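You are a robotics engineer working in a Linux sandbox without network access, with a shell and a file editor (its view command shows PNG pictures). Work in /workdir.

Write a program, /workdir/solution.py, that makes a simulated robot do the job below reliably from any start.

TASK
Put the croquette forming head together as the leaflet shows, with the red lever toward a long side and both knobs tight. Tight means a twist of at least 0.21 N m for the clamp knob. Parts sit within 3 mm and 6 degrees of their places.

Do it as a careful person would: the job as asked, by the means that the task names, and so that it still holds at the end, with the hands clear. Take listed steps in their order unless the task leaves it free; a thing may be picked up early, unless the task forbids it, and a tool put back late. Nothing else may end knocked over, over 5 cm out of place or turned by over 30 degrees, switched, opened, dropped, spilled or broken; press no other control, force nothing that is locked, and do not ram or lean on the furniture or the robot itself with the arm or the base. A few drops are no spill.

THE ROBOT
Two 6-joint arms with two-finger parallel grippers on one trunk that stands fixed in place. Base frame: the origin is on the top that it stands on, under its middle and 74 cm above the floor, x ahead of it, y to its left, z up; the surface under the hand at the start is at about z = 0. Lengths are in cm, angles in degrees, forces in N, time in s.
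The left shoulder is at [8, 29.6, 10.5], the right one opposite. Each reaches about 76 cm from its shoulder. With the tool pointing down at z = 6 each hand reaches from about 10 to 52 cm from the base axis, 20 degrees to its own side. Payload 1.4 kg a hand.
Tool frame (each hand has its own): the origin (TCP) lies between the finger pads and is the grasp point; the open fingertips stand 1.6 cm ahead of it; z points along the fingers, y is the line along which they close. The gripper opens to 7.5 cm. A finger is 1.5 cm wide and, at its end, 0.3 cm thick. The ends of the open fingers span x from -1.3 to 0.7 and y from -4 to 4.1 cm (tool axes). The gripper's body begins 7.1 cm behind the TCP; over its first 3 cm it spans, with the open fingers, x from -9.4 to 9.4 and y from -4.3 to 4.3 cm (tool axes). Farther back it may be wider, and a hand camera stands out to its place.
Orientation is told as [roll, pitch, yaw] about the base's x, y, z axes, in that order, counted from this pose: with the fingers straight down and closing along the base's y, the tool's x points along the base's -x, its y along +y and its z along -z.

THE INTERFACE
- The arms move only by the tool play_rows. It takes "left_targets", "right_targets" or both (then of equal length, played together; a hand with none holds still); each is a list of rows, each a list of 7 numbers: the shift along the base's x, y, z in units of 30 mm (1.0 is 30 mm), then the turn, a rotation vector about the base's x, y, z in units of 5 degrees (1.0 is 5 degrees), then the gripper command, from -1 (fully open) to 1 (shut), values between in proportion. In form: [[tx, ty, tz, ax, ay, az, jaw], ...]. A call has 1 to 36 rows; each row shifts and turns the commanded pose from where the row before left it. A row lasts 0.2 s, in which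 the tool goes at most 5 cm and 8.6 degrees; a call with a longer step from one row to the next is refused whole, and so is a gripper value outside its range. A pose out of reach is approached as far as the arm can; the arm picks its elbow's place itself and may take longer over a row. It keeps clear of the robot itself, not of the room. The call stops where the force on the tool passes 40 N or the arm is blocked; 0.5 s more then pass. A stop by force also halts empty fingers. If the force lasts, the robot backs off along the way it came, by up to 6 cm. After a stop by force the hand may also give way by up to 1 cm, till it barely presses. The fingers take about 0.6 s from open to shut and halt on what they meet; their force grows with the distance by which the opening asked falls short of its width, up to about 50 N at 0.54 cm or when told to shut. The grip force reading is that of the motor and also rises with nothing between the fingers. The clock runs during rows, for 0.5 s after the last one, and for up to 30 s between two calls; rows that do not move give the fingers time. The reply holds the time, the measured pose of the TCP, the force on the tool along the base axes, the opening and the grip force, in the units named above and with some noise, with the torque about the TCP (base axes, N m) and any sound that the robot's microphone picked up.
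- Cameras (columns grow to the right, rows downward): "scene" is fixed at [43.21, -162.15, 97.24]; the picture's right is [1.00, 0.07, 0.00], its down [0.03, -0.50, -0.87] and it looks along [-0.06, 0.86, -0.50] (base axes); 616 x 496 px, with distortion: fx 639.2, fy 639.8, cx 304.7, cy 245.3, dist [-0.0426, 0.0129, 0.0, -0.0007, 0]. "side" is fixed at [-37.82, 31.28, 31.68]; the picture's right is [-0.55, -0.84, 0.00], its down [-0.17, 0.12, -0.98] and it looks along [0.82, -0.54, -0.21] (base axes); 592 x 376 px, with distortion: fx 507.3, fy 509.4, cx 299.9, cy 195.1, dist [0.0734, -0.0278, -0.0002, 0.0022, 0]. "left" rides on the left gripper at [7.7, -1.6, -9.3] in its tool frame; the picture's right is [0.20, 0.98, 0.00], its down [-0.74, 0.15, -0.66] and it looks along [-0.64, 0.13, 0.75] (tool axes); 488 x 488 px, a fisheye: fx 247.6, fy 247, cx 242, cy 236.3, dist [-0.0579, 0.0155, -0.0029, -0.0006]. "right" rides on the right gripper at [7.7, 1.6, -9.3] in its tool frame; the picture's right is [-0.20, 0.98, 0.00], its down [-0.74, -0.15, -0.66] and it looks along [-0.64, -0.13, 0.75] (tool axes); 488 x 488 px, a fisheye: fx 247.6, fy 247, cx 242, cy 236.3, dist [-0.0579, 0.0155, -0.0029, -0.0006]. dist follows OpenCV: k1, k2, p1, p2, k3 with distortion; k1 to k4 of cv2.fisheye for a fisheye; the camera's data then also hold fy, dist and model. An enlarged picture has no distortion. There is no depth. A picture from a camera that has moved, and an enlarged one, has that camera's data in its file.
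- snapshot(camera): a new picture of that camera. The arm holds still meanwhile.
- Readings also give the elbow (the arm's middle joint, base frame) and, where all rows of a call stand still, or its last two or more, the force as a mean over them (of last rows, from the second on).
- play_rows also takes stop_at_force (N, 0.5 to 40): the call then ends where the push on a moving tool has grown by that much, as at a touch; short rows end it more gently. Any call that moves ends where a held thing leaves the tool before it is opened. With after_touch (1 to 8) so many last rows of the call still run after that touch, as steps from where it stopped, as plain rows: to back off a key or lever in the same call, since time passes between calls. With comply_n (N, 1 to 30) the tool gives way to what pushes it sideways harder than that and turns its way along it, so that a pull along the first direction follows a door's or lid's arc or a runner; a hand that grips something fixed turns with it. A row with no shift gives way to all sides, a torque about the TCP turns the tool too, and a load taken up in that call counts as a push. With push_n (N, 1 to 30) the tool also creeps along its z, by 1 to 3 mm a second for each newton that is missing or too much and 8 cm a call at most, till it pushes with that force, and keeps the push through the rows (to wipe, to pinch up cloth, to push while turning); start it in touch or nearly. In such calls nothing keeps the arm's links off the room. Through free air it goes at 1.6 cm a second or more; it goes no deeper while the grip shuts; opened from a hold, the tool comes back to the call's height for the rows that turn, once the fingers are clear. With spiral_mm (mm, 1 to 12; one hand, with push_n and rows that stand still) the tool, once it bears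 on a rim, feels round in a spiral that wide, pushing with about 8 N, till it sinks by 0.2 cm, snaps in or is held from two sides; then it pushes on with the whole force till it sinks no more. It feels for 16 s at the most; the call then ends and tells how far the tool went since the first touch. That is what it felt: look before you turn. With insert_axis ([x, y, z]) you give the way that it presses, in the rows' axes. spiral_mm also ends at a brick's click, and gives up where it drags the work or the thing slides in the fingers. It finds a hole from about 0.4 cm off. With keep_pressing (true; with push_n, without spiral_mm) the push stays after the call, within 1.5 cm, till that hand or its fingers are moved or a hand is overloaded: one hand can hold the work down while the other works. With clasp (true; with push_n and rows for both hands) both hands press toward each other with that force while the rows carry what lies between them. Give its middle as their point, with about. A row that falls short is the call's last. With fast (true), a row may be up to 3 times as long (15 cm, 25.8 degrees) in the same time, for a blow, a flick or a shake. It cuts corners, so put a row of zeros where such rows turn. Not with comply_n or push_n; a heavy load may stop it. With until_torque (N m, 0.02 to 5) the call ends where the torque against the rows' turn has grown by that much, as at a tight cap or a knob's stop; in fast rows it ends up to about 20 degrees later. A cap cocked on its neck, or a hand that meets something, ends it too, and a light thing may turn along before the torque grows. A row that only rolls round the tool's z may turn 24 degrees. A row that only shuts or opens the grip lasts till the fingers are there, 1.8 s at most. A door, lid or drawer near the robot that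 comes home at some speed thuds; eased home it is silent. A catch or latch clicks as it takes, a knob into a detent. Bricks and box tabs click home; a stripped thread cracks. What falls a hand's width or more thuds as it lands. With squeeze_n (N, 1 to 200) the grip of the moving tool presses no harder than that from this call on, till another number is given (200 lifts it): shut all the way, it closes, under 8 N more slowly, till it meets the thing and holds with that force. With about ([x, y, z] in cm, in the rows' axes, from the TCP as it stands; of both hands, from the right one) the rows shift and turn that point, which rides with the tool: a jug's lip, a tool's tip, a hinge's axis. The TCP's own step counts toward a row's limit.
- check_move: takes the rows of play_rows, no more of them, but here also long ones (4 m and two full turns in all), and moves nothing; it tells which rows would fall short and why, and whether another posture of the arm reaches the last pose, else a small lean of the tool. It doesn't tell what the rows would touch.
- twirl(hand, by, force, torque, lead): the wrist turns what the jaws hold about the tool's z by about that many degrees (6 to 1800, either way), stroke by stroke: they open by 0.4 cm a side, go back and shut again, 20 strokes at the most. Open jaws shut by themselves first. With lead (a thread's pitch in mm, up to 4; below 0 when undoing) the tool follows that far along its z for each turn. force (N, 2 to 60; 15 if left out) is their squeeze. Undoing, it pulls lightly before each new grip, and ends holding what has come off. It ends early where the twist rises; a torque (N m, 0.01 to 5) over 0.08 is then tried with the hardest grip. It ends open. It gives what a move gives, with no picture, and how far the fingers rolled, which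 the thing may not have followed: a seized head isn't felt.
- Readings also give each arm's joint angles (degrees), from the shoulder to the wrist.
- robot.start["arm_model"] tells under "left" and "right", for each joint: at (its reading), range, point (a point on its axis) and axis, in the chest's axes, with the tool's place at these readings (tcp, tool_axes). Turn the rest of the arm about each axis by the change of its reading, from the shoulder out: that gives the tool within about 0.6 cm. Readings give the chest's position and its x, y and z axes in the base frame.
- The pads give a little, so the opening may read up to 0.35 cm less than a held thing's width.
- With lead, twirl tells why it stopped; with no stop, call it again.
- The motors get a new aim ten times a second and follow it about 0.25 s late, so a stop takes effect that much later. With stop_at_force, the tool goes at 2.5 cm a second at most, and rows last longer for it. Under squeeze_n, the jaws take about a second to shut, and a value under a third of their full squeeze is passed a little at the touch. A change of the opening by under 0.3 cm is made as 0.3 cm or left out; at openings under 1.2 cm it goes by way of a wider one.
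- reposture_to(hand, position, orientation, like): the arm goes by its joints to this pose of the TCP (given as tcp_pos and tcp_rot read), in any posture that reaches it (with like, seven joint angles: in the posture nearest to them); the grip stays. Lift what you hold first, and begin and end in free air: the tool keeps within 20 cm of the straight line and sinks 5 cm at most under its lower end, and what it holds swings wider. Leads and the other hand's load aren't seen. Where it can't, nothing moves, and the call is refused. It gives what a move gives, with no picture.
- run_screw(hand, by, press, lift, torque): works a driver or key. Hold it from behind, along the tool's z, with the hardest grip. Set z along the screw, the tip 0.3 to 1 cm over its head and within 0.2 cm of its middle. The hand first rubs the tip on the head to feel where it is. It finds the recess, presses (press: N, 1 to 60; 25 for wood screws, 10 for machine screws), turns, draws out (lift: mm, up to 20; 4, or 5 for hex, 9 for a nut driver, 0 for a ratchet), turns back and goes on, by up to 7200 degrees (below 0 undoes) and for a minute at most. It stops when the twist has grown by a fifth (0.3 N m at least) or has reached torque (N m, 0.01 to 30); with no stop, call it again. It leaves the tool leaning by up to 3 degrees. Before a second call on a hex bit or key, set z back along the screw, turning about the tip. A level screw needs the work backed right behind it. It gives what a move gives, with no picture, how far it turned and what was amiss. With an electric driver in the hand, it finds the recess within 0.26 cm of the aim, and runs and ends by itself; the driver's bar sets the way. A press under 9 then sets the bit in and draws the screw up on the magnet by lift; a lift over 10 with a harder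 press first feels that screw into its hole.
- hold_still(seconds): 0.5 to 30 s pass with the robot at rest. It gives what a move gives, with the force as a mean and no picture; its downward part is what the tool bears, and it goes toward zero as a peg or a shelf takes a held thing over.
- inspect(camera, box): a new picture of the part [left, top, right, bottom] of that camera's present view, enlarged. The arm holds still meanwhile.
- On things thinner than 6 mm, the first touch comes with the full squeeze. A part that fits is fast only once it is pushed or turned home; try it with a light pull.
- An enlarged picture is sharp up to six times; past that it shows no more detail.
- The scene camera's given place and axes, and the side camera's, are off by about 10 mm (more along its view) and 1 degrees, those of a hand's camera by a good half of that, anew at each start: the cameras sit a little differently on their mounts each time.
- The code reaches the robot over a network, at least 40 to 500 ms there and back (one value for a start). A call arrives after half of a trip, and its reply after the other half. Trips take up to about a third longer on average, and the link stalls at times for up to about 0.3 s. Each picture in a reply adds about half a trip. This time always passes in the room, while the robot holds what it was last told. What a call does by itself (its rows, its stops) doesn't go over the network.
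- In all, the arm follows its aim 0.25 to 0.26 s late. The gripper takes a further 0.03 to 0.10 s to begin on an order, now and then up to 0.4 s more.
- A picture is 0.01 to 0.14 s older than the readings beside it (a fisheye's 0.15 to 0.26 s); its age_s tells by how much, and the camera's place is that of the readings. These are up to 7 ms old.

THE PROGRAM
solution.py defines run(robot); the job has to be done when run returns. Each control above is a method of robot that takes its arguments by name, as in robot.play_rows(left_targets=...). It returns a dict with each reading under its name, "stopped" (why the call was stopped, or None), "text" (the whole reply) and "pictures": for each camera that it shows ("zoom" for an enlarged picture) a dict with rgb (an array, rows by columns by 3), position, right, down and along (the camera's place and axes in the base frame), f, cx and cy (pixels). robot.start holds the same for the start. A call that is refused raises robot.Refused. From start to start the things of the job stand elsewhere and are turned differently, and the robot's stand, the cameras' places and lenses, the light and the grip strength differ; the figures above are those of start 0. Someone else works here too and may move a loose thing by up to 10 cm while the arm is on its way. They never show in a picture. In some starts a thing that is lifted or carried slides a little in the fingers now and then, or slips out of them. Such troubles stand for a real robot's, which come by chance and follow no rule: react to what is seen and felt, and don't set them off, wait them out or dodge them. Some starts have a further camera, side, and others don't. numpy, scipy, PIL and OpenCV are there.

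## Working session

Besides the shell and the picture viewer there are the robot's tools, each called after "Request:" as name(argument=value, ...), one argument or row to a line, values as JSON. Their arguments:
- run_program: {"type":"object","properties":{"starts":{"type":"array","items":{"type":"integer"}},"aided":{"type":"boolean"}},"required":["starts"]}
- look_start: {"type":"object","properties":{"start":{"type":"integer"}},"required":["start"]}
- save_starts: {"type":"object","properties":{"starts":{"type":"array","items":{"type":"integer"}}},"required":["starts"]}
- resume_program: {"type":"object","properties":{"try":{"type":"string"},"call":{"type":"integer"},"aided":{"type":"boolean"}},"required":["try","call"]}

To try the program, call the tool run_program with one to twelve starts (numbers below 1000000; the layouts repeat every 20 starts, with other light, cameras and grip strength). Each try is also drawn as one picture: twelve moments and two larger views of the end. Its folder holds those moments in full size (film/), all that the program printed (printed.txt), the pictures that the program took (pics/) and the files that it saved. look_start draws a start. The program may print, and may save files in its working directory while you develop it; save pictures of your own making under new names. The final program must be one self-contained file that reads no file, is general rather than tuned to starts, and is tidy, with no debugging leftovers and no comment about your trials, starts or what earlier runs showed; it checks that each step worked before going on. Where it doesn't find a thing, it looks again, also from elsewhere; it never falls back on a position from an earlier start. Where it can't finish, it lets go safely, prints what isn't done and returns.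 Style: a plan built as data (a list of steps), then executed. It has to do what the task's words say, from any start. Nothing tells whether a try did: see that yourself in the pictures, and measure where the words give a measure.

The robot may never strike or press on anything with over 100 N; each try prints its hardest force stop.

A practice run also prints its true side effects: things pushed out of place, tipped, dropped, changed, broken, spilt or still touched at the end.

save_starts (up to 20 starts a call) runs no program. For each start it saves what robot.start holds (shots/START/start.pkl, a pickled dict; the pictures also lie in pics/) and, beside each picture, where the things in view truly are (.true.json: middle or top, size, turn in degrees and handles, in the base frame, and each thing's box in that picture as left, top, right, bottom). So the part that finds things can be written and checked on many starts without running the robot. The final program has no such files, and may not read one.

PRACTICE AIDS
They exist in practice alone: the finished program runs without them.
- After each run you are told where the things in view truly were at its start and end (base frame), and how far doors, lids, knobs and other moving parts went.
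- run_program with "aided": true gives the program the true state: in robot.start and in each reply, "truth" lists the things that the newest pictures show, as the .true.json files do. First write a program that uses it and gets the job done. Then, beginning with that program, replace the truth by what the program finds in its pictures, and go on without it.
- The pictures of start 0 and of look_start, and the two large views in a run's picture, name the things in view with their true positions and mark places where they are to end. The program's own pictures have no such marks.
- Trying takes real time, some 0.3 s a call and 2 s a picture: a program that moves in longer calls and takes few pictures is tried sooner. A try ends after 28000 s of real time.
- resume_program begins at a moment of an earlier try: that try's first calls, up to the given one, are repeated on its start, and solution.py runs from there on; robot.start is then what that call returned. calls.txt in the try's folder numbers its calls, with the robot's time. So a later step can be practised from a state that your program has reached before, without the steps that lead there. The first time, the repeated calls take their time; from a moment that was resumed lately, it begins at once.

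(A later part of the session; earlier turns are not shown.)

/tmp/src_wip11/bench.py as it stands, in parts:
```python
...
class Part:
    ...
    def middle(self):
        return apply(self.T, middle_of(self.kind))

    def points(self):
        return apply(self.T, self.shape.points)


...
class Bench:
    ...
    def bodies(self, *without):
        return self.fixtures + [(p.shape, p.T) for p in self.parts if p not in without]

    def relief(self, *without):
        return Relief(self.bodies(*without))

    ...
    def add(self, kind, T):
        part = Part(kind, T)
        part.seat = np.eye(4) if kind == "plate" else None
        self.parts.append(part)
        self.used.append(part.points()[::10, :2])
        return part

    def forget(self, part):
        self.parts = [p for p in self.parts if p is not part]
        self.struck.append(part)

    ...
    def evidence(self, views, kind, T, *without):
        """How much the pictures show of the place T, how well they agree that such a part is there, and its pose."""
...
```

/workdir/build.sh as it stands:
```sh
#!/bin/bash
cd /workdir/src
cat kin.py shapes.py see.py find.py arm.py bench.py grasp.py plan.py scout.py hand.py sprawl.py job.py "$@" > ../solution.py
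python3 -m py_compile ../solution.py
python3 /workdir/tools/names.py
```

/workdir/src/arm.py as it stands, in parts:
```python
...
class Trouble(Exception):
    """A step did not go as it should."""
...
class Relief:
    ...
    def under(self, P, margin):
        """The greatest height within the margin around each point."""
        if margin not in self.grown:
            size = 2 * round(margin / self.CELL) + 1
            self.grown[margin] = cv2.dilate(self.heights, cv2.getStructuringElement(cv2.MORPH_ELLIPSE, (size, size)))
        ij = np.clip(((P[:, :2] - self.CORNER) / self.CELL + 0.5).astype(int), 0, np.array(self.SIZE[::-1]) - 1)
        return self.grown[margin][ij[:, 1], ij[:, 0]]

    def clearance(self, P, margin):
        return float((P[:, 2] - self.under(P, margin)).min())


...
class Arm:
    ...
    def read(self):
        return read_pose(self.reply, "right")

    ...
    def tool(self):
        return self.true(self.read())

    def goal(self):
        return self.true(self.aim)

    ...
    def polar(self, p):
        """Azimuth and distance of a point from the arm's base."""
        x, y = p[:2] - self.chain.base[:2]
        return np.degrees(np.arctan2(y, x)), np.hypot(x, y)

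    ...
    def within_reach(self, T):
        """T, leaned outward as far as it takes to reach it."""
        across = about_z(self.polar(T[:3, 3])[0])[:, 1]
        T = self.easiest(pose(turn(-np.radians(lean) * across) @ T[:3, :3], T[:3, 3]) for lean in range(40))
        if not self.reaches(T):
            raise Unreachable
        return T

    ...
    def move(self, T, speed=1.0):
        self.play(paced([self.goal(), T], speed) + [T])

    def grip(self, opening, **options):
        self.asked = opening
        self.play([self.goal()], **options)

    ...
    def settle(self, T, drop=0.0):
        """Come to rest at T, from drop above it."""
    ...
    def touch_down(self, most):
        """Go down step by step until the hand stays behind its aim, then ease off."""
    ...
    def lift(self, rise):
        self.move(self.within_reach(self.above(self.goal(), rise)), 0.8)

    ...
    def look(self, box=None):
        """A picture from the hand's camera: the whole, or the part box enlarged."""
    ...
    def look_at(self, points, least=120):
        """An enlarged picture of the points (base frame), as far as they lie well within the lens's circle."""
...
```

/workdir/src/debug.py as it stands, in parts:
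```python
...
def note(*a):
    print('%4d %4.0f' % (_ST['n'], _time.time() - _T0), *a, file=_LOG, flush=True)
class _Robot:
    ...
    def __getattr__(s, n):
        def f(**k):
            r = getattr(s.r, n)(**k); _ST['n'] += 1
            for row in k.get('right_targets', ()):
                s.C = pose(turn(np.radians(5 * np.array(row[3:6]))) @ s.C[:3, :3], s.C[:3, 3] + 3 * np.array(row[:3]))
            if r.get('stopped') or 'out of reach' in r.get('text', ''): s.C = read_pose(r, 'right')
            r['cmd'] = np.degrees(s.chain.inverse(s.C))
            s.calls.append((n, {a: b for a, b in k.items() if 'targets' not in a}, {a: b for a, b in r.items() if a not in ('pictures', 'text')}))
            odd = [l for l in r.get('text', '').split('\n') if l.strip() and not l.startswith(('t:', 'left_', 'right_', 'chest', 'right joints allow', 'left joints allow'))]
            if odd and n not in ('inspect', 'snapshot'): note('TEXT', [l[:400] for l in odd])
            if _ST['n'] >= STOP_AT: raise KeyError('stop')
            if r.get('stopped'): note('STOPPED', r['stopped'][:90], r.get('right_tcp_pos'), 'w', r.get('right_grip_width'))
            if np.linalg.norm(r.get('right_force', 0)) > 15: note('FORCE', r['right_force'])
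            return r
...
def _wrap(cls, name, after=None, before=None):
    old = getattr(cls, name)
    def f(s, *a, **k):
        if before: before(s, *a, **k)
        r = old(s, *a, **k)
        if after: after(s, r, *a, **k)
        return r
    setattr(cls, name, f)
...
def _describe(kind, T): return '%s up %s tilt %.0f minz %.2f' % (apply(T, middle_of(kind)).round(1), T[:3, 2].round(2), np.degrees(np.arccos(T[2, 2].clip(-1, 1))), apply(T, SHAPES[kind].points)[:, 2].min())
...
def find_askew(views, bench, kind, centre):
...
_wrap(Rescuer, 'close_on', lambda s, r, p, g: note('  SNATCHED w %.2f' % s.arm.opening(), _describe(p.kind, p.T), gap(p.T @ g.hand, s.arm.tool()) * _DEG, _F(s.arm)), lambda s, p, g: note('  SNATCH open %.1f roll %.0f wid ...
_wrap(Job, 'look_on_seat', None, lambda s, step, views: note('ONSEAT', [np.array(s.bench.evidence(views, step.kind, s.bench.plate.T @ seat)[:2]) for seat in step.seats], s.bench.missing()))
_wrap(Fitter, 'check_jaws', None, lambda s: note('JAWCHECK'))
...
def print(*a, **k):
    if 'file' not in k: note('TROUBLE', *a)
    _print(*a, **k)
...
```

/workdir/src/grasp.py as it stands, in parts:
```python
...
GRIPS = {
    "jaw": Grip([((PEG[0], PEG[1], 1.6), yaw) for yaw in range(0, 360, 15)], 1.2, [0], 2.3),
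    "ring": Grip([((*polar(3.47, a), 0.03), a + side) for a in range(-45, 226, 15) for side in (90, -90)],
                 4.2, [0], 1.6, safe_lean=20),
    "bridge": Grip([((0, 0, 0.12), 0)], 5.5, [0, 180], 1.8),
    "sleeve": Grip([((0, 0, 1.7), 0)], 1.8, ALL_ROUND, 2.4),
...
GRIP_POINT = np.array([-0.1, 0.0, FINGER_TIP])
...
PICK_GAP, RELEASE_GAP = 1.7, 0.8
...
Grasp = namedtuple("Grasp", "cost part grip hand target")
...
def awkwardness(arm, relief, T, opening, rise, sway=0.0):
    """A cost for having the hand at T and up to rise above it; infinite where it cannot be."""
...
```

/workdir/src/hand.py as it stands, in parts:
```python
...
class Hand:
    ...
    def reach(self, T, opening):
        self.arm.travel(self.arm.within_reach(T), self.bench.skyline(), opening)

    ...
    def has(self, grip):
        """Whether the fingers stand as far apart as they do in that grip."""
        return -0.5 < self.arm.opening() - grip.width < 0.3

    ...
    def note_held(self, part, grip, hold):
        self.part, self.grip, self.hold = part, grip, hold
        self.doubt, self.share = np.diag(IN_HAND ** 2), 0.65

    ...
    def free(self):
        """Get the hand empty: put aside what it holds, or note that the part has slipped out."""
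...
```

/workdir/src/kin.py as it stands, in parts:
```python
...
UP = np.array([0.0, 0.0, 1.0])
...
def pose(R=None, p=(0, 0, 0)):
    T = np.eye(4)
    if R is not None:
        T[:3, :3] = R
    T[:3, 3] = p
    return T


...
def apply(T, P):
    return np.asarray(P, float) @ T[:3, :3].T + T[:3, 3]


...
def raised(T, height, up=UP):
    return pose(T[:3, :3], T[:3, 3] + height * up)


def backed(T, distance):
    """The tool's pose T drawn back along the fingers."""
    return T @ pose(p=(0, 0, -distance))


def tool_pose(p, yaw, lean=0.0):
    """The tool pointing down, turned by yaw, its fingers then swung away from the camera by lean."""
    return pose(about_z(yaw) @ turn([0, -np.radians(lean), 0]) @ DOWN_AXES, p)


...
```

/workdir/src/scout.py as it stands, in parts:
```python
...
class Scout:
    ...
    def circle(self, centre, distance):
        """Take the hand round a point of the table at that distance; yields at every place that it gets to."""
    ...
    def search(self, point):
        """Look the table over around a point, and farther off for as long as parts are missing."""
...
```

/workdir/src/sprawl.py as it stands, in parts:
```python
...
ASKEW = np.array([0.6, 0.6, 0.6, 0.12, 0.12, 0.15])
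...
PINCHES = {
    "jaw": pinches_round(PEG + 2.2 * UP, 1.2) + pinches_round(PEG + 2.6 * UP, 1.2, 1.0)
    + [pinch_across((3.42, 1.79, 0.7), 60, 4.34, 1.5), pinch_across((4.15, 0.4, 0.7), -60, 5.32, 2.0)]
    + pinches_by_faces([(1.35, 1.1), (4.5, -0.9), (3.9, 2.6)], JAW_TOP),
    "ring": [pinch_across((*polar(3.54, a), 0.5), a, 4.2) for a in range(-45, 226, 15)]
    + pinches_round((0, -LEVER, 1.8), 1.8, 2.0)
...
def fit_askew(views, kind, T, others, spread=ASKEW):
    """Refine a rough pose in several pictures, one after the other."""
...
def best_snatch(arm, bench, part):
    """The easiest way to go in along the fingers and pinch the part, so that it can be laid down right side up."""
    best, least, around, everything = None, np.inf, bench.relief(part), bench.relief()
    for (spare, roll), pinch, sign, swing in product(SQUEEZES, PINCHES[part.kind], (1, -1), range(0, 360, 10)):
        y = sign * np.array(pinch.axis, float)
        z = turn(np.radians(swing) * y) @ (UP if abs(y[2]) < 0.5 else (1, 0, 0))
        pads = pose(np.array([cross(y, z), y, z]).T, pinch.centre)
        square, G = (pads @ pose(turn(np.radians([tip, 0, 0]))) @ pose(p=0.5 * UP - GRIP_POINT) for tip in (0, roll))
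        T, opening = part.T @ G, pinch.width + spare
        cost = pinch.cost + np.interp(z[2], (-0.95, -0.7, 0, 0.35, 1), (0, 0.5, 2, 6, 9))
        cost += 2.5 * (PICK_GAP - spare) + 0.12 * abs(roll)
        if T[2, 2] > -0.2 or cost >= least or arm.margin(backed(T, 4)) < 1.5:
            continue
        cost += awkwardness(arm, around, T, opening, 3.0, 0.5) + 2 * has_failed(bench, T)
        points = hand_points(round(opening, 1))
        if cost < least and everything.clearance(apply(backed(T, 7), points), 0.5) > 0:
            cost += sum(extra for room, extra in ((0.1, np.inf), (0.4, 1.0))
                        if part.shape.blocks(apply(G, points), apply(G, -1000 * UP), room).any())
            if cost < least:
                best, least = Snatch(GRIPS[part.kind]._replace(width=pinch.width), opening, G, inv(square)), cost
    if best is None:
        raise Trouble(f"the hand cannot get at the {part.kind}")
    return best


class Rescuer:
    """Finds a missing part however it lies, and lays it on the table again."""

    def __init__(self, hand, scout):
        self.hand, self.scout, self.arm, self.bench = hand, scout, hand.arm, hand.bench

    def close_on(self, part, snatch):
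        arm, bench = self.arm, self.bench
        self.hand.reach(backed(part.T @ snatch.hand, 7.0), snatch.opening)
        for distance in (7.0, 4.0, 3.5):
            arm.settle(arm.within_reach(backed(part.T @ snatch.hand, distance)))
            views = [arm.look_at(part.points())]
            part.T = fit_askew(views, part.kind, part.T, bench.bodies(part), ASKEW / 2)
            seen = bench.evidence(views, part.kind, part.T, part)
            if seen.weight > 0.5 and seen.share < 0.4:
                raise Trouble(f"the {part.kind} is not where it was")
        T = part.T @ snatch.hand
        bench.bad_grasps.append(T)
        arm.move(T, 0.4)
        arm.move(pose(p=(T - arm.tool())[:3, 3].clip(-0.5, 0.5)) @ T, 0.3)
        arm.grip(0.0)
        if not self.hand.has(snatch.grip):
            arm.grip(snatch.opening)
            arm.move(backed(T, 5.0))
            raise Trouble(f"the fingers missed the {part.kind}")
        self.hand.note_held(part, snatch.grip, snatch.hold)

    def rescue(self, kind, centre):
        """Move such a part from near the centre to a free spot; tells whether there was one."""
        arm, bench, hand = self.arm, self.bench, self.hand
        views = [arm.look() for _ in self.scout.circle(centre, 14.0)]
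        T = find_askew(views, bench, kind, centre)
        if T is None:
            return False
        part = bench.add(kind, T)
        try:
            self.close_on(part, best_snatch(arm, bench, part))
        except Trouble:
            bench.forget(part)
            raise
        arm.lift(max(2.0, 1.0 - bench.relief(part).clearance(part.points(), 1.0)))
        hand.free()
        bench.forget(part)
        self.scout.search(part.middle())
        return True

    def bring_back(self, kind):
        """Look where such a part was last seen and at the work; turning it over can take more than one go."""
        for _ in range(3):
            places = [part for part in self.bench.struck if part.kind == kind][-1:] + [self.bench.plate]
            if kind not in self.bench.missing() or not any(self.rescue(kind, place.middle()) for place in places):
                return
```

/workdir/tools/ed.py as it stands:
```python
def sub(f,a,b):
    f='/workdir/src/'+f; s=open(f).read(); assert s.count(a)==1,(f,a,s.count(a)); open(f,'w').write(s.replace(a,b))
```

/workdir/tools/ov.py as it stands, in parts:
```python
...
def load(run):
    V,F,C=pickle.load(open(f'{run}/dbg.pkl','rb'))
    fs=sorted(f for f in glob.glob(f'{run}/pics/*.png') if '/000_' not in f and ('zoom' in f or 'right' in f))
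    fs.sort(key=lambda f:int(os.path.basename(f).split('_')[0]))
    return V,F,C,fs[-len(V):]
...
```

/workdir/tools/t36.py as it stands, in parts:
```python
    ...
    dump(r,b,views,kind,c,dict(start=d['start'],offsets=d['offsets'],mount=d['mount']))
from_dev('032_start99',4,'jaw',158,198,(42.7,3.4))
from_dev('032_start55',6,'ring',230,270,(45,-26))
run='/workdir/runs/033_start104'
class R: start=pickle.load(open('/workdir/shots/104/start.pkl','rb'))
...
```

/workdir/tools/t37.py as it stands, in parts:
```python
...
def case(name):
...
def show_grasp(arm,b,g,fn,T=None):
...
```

```bash
cd /workdir; cat > /tmp/e.py <<'E'
exec(open('/workdir/tools/ed.py').read())
sub('sprawl.py','0.12 * abs(roll)','0.25 * abs(roll)')
sub('sprawl.py','''    if best is None:
        raise Trouble(f"the hand cannot get at the {part.kind}")
    return best

''','''    return best


def best_rake(arm, bench, part):
    """Where the shut fingertips can bear on a part from above, and the pull that gets it farthest into the open."""
    around, points, (azimuth, _) = bench.relief(part), part.points()[::5], arm.polar(part.middle())
    pull = min((np.r_[polar(3.5, heading), 0] for heading in range(0, 360, 15)), key=lambda pull: sum(
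        (around.under(points + share * pull, 1.0) - points[:, 2]).clip(0).sum() for share in (0.3, 0.6, 1.0)))
    spots = apply(part.T, np.unique([pinch.centre for pinch in PINCHES[part.kind]], axis=0)) + 0.4 * UP
    hands = [tool_pose(spot, azimuth + yaw, lean) @ pose(p=-GRIP_POINT)
             for spot, yaw, lean in product(spots, range(-90, 91, 15), (0, 15, 30, -15))]
    costs = [sum(awkwardness(arm, around, pose(p=way) @ T, 0.0, 3.5) for way in (0 * pull, pull)) for T in hands]
    if min(costs) == np.inf:
        raise Trouble(f"the hand cannot get at the {part.kind}")
    return hands[int(np.argmin(costs))], pull

''')
s=open('/workdir/src/sprawl.py').read()
a=s.index('    def close_on(self, part, snatch)');b=s.index('    def bring_back')
s=s[:a]+'''    def close_in(self, part, hand, opening, distances):
        """Steer the hand by sight to those distances from its pose on the part."""
        arm, bench = self.arm, self.bench
        self.hand.reach(backed(part.T @ hand, distances[0]), opening)
        for distance in distances:
            arm.settle(arm.within_reach(backed(part.T @ hand, distance)))
            views = [arm.look_at(part.points())]
            part.T = fit_askew(views, part.kind, part.T, bench.bodies(part), ASKEW / 2)
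            seen = bench.evidence(views, part.kind, part.T, part)
            if seen.weight > 0.5 and seen.share < 0.4:
                raise Trouble(f"the {part.kind} is not where it was")

    def carry_off(self, part, snatch):
        arm, bench = self.arm, self.bench
        self.close_in(part, snatch.hand, snatch.opening, (7.0, 4.0, 3.5))
        T = part.T @ snatch.hand
        bench.bad_grasps.append(T)
        arm.move(T, 0.4)
        arm.move(pose(p=(T - arm.tool())[:3, 3].clip(-0.5, 0.5)) @ T, 0.3)
        arm.grip(0.0)
        if not self.hand.has(snatch.grip):
            arm.grip(snatch.opening)
            arm.move(backed(T, 5.0))
            raise Trouble(f"the fingers missed the {part.kind}")
        self.hand.note_held(part, snatch.grip, snatch.hold)
        arm.lift(max(2.0, 1.0 - bench.relief(part).clearance(part.points(), 1.0)))
        self.hand.free()

    def rake_out(self, part):
        arm, (T, pull) = self.arm, best_rake(self.arm, self.bench, part)
        self.hand.reach(raised(T, 3.0), 0.0)
        arm.settle(raised(T, 2.0), 0.6)
        arm.touch_down(2.8)
        arm.move(pose(p=pull - 0.3 * UP) @ arm.goal(), 0.3)
        arm.lift(3.5)

    def rescue(self, kind, centre):
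        """Move such a part from near the centre into the open; tells whether there was one."""
        arm, bench = self.arm, self.bench
        views = [arm.look() for _ in self.scout.circle(centre, 14.0)]
        T = find_askew(views, bench, kind, centre)
        if T is None:
            return False
        part = bench.add(kind, T)
        try:
            snatch = best_snatch(arm, bench, part)
            if snatch:
                self.carry_off(part, snatch)
            else:
                self.rake_out(part)
        finally:
            bench.forget(part)
        self.scout.search(part.middle())
        return True

'''+s[b:]
open('/workdir/src/sprawl.py','w').write(s)
sub('sprawl.py','''    def close_in(self, part, hand, opening, distances):
        """Steer the hand by sight to those distances from its pose on the part."""
        arm, bench = self.arm, self.bench
        self.hand.reach(backed(part.T @ hand, distances[0]), opening)
        for distance in distances:
            arm.settle(arm.within_reach(backed(part.T @ hand, distance)))
''','''    def close_on(self, part, snatch):
        arm, bench = self.arm, self.bench
        self.hand.reach(backed(part.T @ snatch.hand, 7.0), snatch.opening)
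        for distance in (7.0, 4.0, 3.5):
            arm.settle(arm.within_reach(backed(part.T @ snatch.hand, distance)))
''')
sub('sprawl.py','''
    def carry_off(self, part, snatch):
        arm, bench = self.arm, self.bench
        self.close_in(part, snatch.hand, snatch.opening, (7.0, 4.0, 3.5))
''','')
sub('sprawl.py','''        arm.lift(max(2.0, 1.0 - bench.relief(part).clearance(part.points(), 1.0)))
        self.hand.free()
''','')
sub('sprawl.py','''                self.carry_off(part, snatch)
''','''                self.close_on(part, snatch)
                arm.lift(max(2.0, 1.0 - bench.relief(part).clearance(part.points(), 1.0)))
                self.hand.free()
''')
s=open('/workdir/src/debug.py').read()
s=s.replace("_wrap(Job, 'look_on_seat'","_wrap(Rescuer, 'rake_out', lambda s, r, p: note('  RAKED'), lambda s, p: note('  RAKE', _describe(p.kind, p.T)))\n_wrap(Job, 'look_on_seat'")
open('/workdir/src/debug.py','w').write(s)
E
python3 /tmp/e.py; sed -n '/^class Rescuer/,$p' src/sprawl.py; cat > /tmp/f.py <<'E'
import sys;sys.argv=['x']
exec(open('/workdir/tools/t37.py').read().split("if __name__")[0])
for name in ('036_start29_361','036_start25_823','036_start20_476'):
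    arm,b,views,kind,c=case(name);T=pickle.load(open(f'/tmp/{name}.T','rb'));part=b.add(kind,T)
    t=time.time()
    try: H,pull=best_rake(arm,b,part)
    except Trouble as e: print(name,e);continue
    print(name,H[:3,3],H[:3,2],pull,round(time.time()-t,1))
    show_grasp(arm,b,Grasp(0,part,GRIPS[kind]._replace(width=-PICK_GAP),None,None),f'/tmp/{name}_r.png',H)
E
python3 /tmp/f.py
```

```text
class Rescuer:
    """Finds a missing part however it lies, and lays it on the table again."""

    def __init__(self, hand, scout):
        self.hand, self.scout, self.arm, self.bench = hand, scout, hand.arm, hand.bench

    def close_on(self, part, snatch):
        arm, bench = self.arm, self.bench
        self.hand.reach(backed(part.T @ snatch.hand, 7.0), snatch.opening)
        for distance in (7.0, 4.0, 3.5):
            arm.settle(arm.within_reach(backed(part.T @ snatch.hand, distance)))
            views = [arm.look_at(part.points())]
            part.T = fit_askew(views, part.kind, part.T, bench.bodies(part), ASKEW / 2)
            seen = bench.evidence(views, part.kind, part.T, part)
            if seen.weight > 0.5 and seen.share < 0.4:
                raise Trouble(f"the {part.kind} is not where it was")
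        T = part.T @ snatch.hand
        bench.bad_grasps.append(T)
        arm.move(T, 0.4)
        arm.move(pose(p=(T - arm.tool())[:3, 3].clip(-0.5, 0.5)) @ T, 0.3)
        arm.grip(0.0)
        if not self.hand.has(snatch.grip):
            arm.grip(snatch.opening)
            arm.move(backed(T, 5.0))
            raise Trouble(f"the fingers missed the {part.kind}")
        self.hand.note_held(part, snatch.grip, snatch.hold)

    def rake_out(self, part):
        arm, (T, pull) = self.arm, best_rake(self.arm, self.bench, part)
        self.hand.reach(raised(T, 3.0), 0.0)
        arm.settle(raised(T, 2.0), 0.6)
        arm.touch_down(2.8)
        arm.move(pose(p=pull - 0.3 * UP) @ arm.goal(), 0.3)
        arm.lift(3.5)

    def rescue(self, kind, centre):
        """Move such a part from near the centre into the open; tells whether there was one."""
        arm, bench = self.arm, self.bench
        views = [arm.look() for _ in self.scout.circle(centre, 14.0)]
        T = find_askew(views, bench, kind, centre)
        if T is None:
            return False
        part = bench.add(kind, T)
        try:
            snatch = best_snatch(arm, bench, part)
            if snatch:
                self.close_on(part, snatch)
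                arm.lift(max(2.0, 1.0 - bench.relief(part).clearance(part.points(), 1.0)))
                self.hand.free()
            else:
                self.rake_out(part)
        finally:
            bench.forget(part)
        self.scout.search(part.middle())
        return True

    def bring_back(self, kind):
        """Look where such a part was last seen and at the work; turning it over can take more than one go."""
        for _ in range(3):
            places = [part for part in self.bench.struck if part.kind == kind][-1:] + [self.bench.plate]
            if kind not in self.bench.missing() or not any(self.rescue(kind, place.middle()) for place in places):
                return
036_start29_361 [ 34.745 -11.673   4.313] [ 0.422  0.269 -0.866] [-3.031  1.75   0.   ] 0.5
036_start25_823 [ 43.569 -12.245   3.784] [ 0.236  0.106 -0.966] [3.031 1.75  0.   ] 0.4
036_start20_476 [ 41.748 -28.244   3.637] [ 0.  0. -1.] [-2.475 -2.475  0.   ] 2.7
```

```bash
cd /workdir; cat > /tmp/e.py <<'E'
exec(open('/workdir/tools/ed.py').read())
sub('sprawl.py','''        self.hand.reach(raised(T, 3.0), 0.0)
        arm.settle(raised(T, 2.0), 0.6)
        arm.touch_down(2.8)
''','''        self.hand.reach(raised(T, 3.5), 0.0)
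        arm.settle(raised(T, 2.2), 0.6)
        arm.touch_down(3.6)
''')
import pickle,glob
pos={}
for s in (20,21,23,25,29,31,35,37,38):
    pos[s]=list(pickle.load(open(sorted(glob.glob(f'/workdir/runs/036_start{s}/state*.pkl'))[0],'rb'))['start']['right_tcp_pos'])
for s,n in ((55,'032_start55'),(99,'032_start99'),(104,'033_start104')):
    pos[s]=list(pickle.load(open(f'/workdir/cases/{n}.pkl','rb'))['arm']['start']['right_tcp_pos'])
print(pos)
open('/workdir/src/cfg.py','w').write('''ATTEMPTS=6
SKIP=(11,13)
DROPS={'second sleeve':1,'bridge':2,'nozzle':1,'filling':2}
DROP_SPAN={'bridge':(0.3,0.9),'sleeve':(0.55,0.95),'nozzle':(0.5,0.95),'tube':(0.5,0.95),'knob':(0.5,0.95)}
DROP_TIP={}
_POS=%r
_run2=run
def run(robot):
    global SKIP,DROPS,DROP_SPAN,DROP_TIP
    s=[k for k,v in _POS.items() if v==list(robot.start['right_tcp_pos'])][0]
    if s in (35,38):
        SKIP=(7,8,9,10,11,12,13,14,15)
        DROPS={'jaw 2':1,'jaw 4':1,'jaw 6':1,'drive':2}
        DROP_SPAN={'jaw':(0.1,0.7),'ring':(0.35,0.75)}
        DROP_TIP={'jaw':0.7}
    if s in (55,99,104):
        SKIP=(7,8,9,10,11,12,13,14,15); DROPS={}
    if s in (20,21,29,31,37):
        SKIP=(10,11,12,13,14,15)
    _run2(robot)
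'''%pos)
E
python3 /tmp/e.py && ./build.sh debug.py drop.py cfg.py; awk 'length>120' src/{kin,shapes,see,find,arm,bench,grasp,plan,scout,hand,sprawl,job}.py
```

```text
{20: [39.81, -29.7, 11.78], 21: [39.7, -29.65, 11.93], 23: [39.85, -29.67, 11.76], 25: [39.76, -29.66, 11.83], 29: [39.58, -29.64, 11.94], 31: [39.8, -29.66, 11.8], 35: [39.76, -29.66, 11.78], 37: [39.91, -29.74, 11.64], 38: [39.64, -29.79, 11.93], 55: [39.76, -29.69, 11.78], 99: [39.7, -29.71, 11.89], 104: [39.83, -29.7, 11.62]}
```

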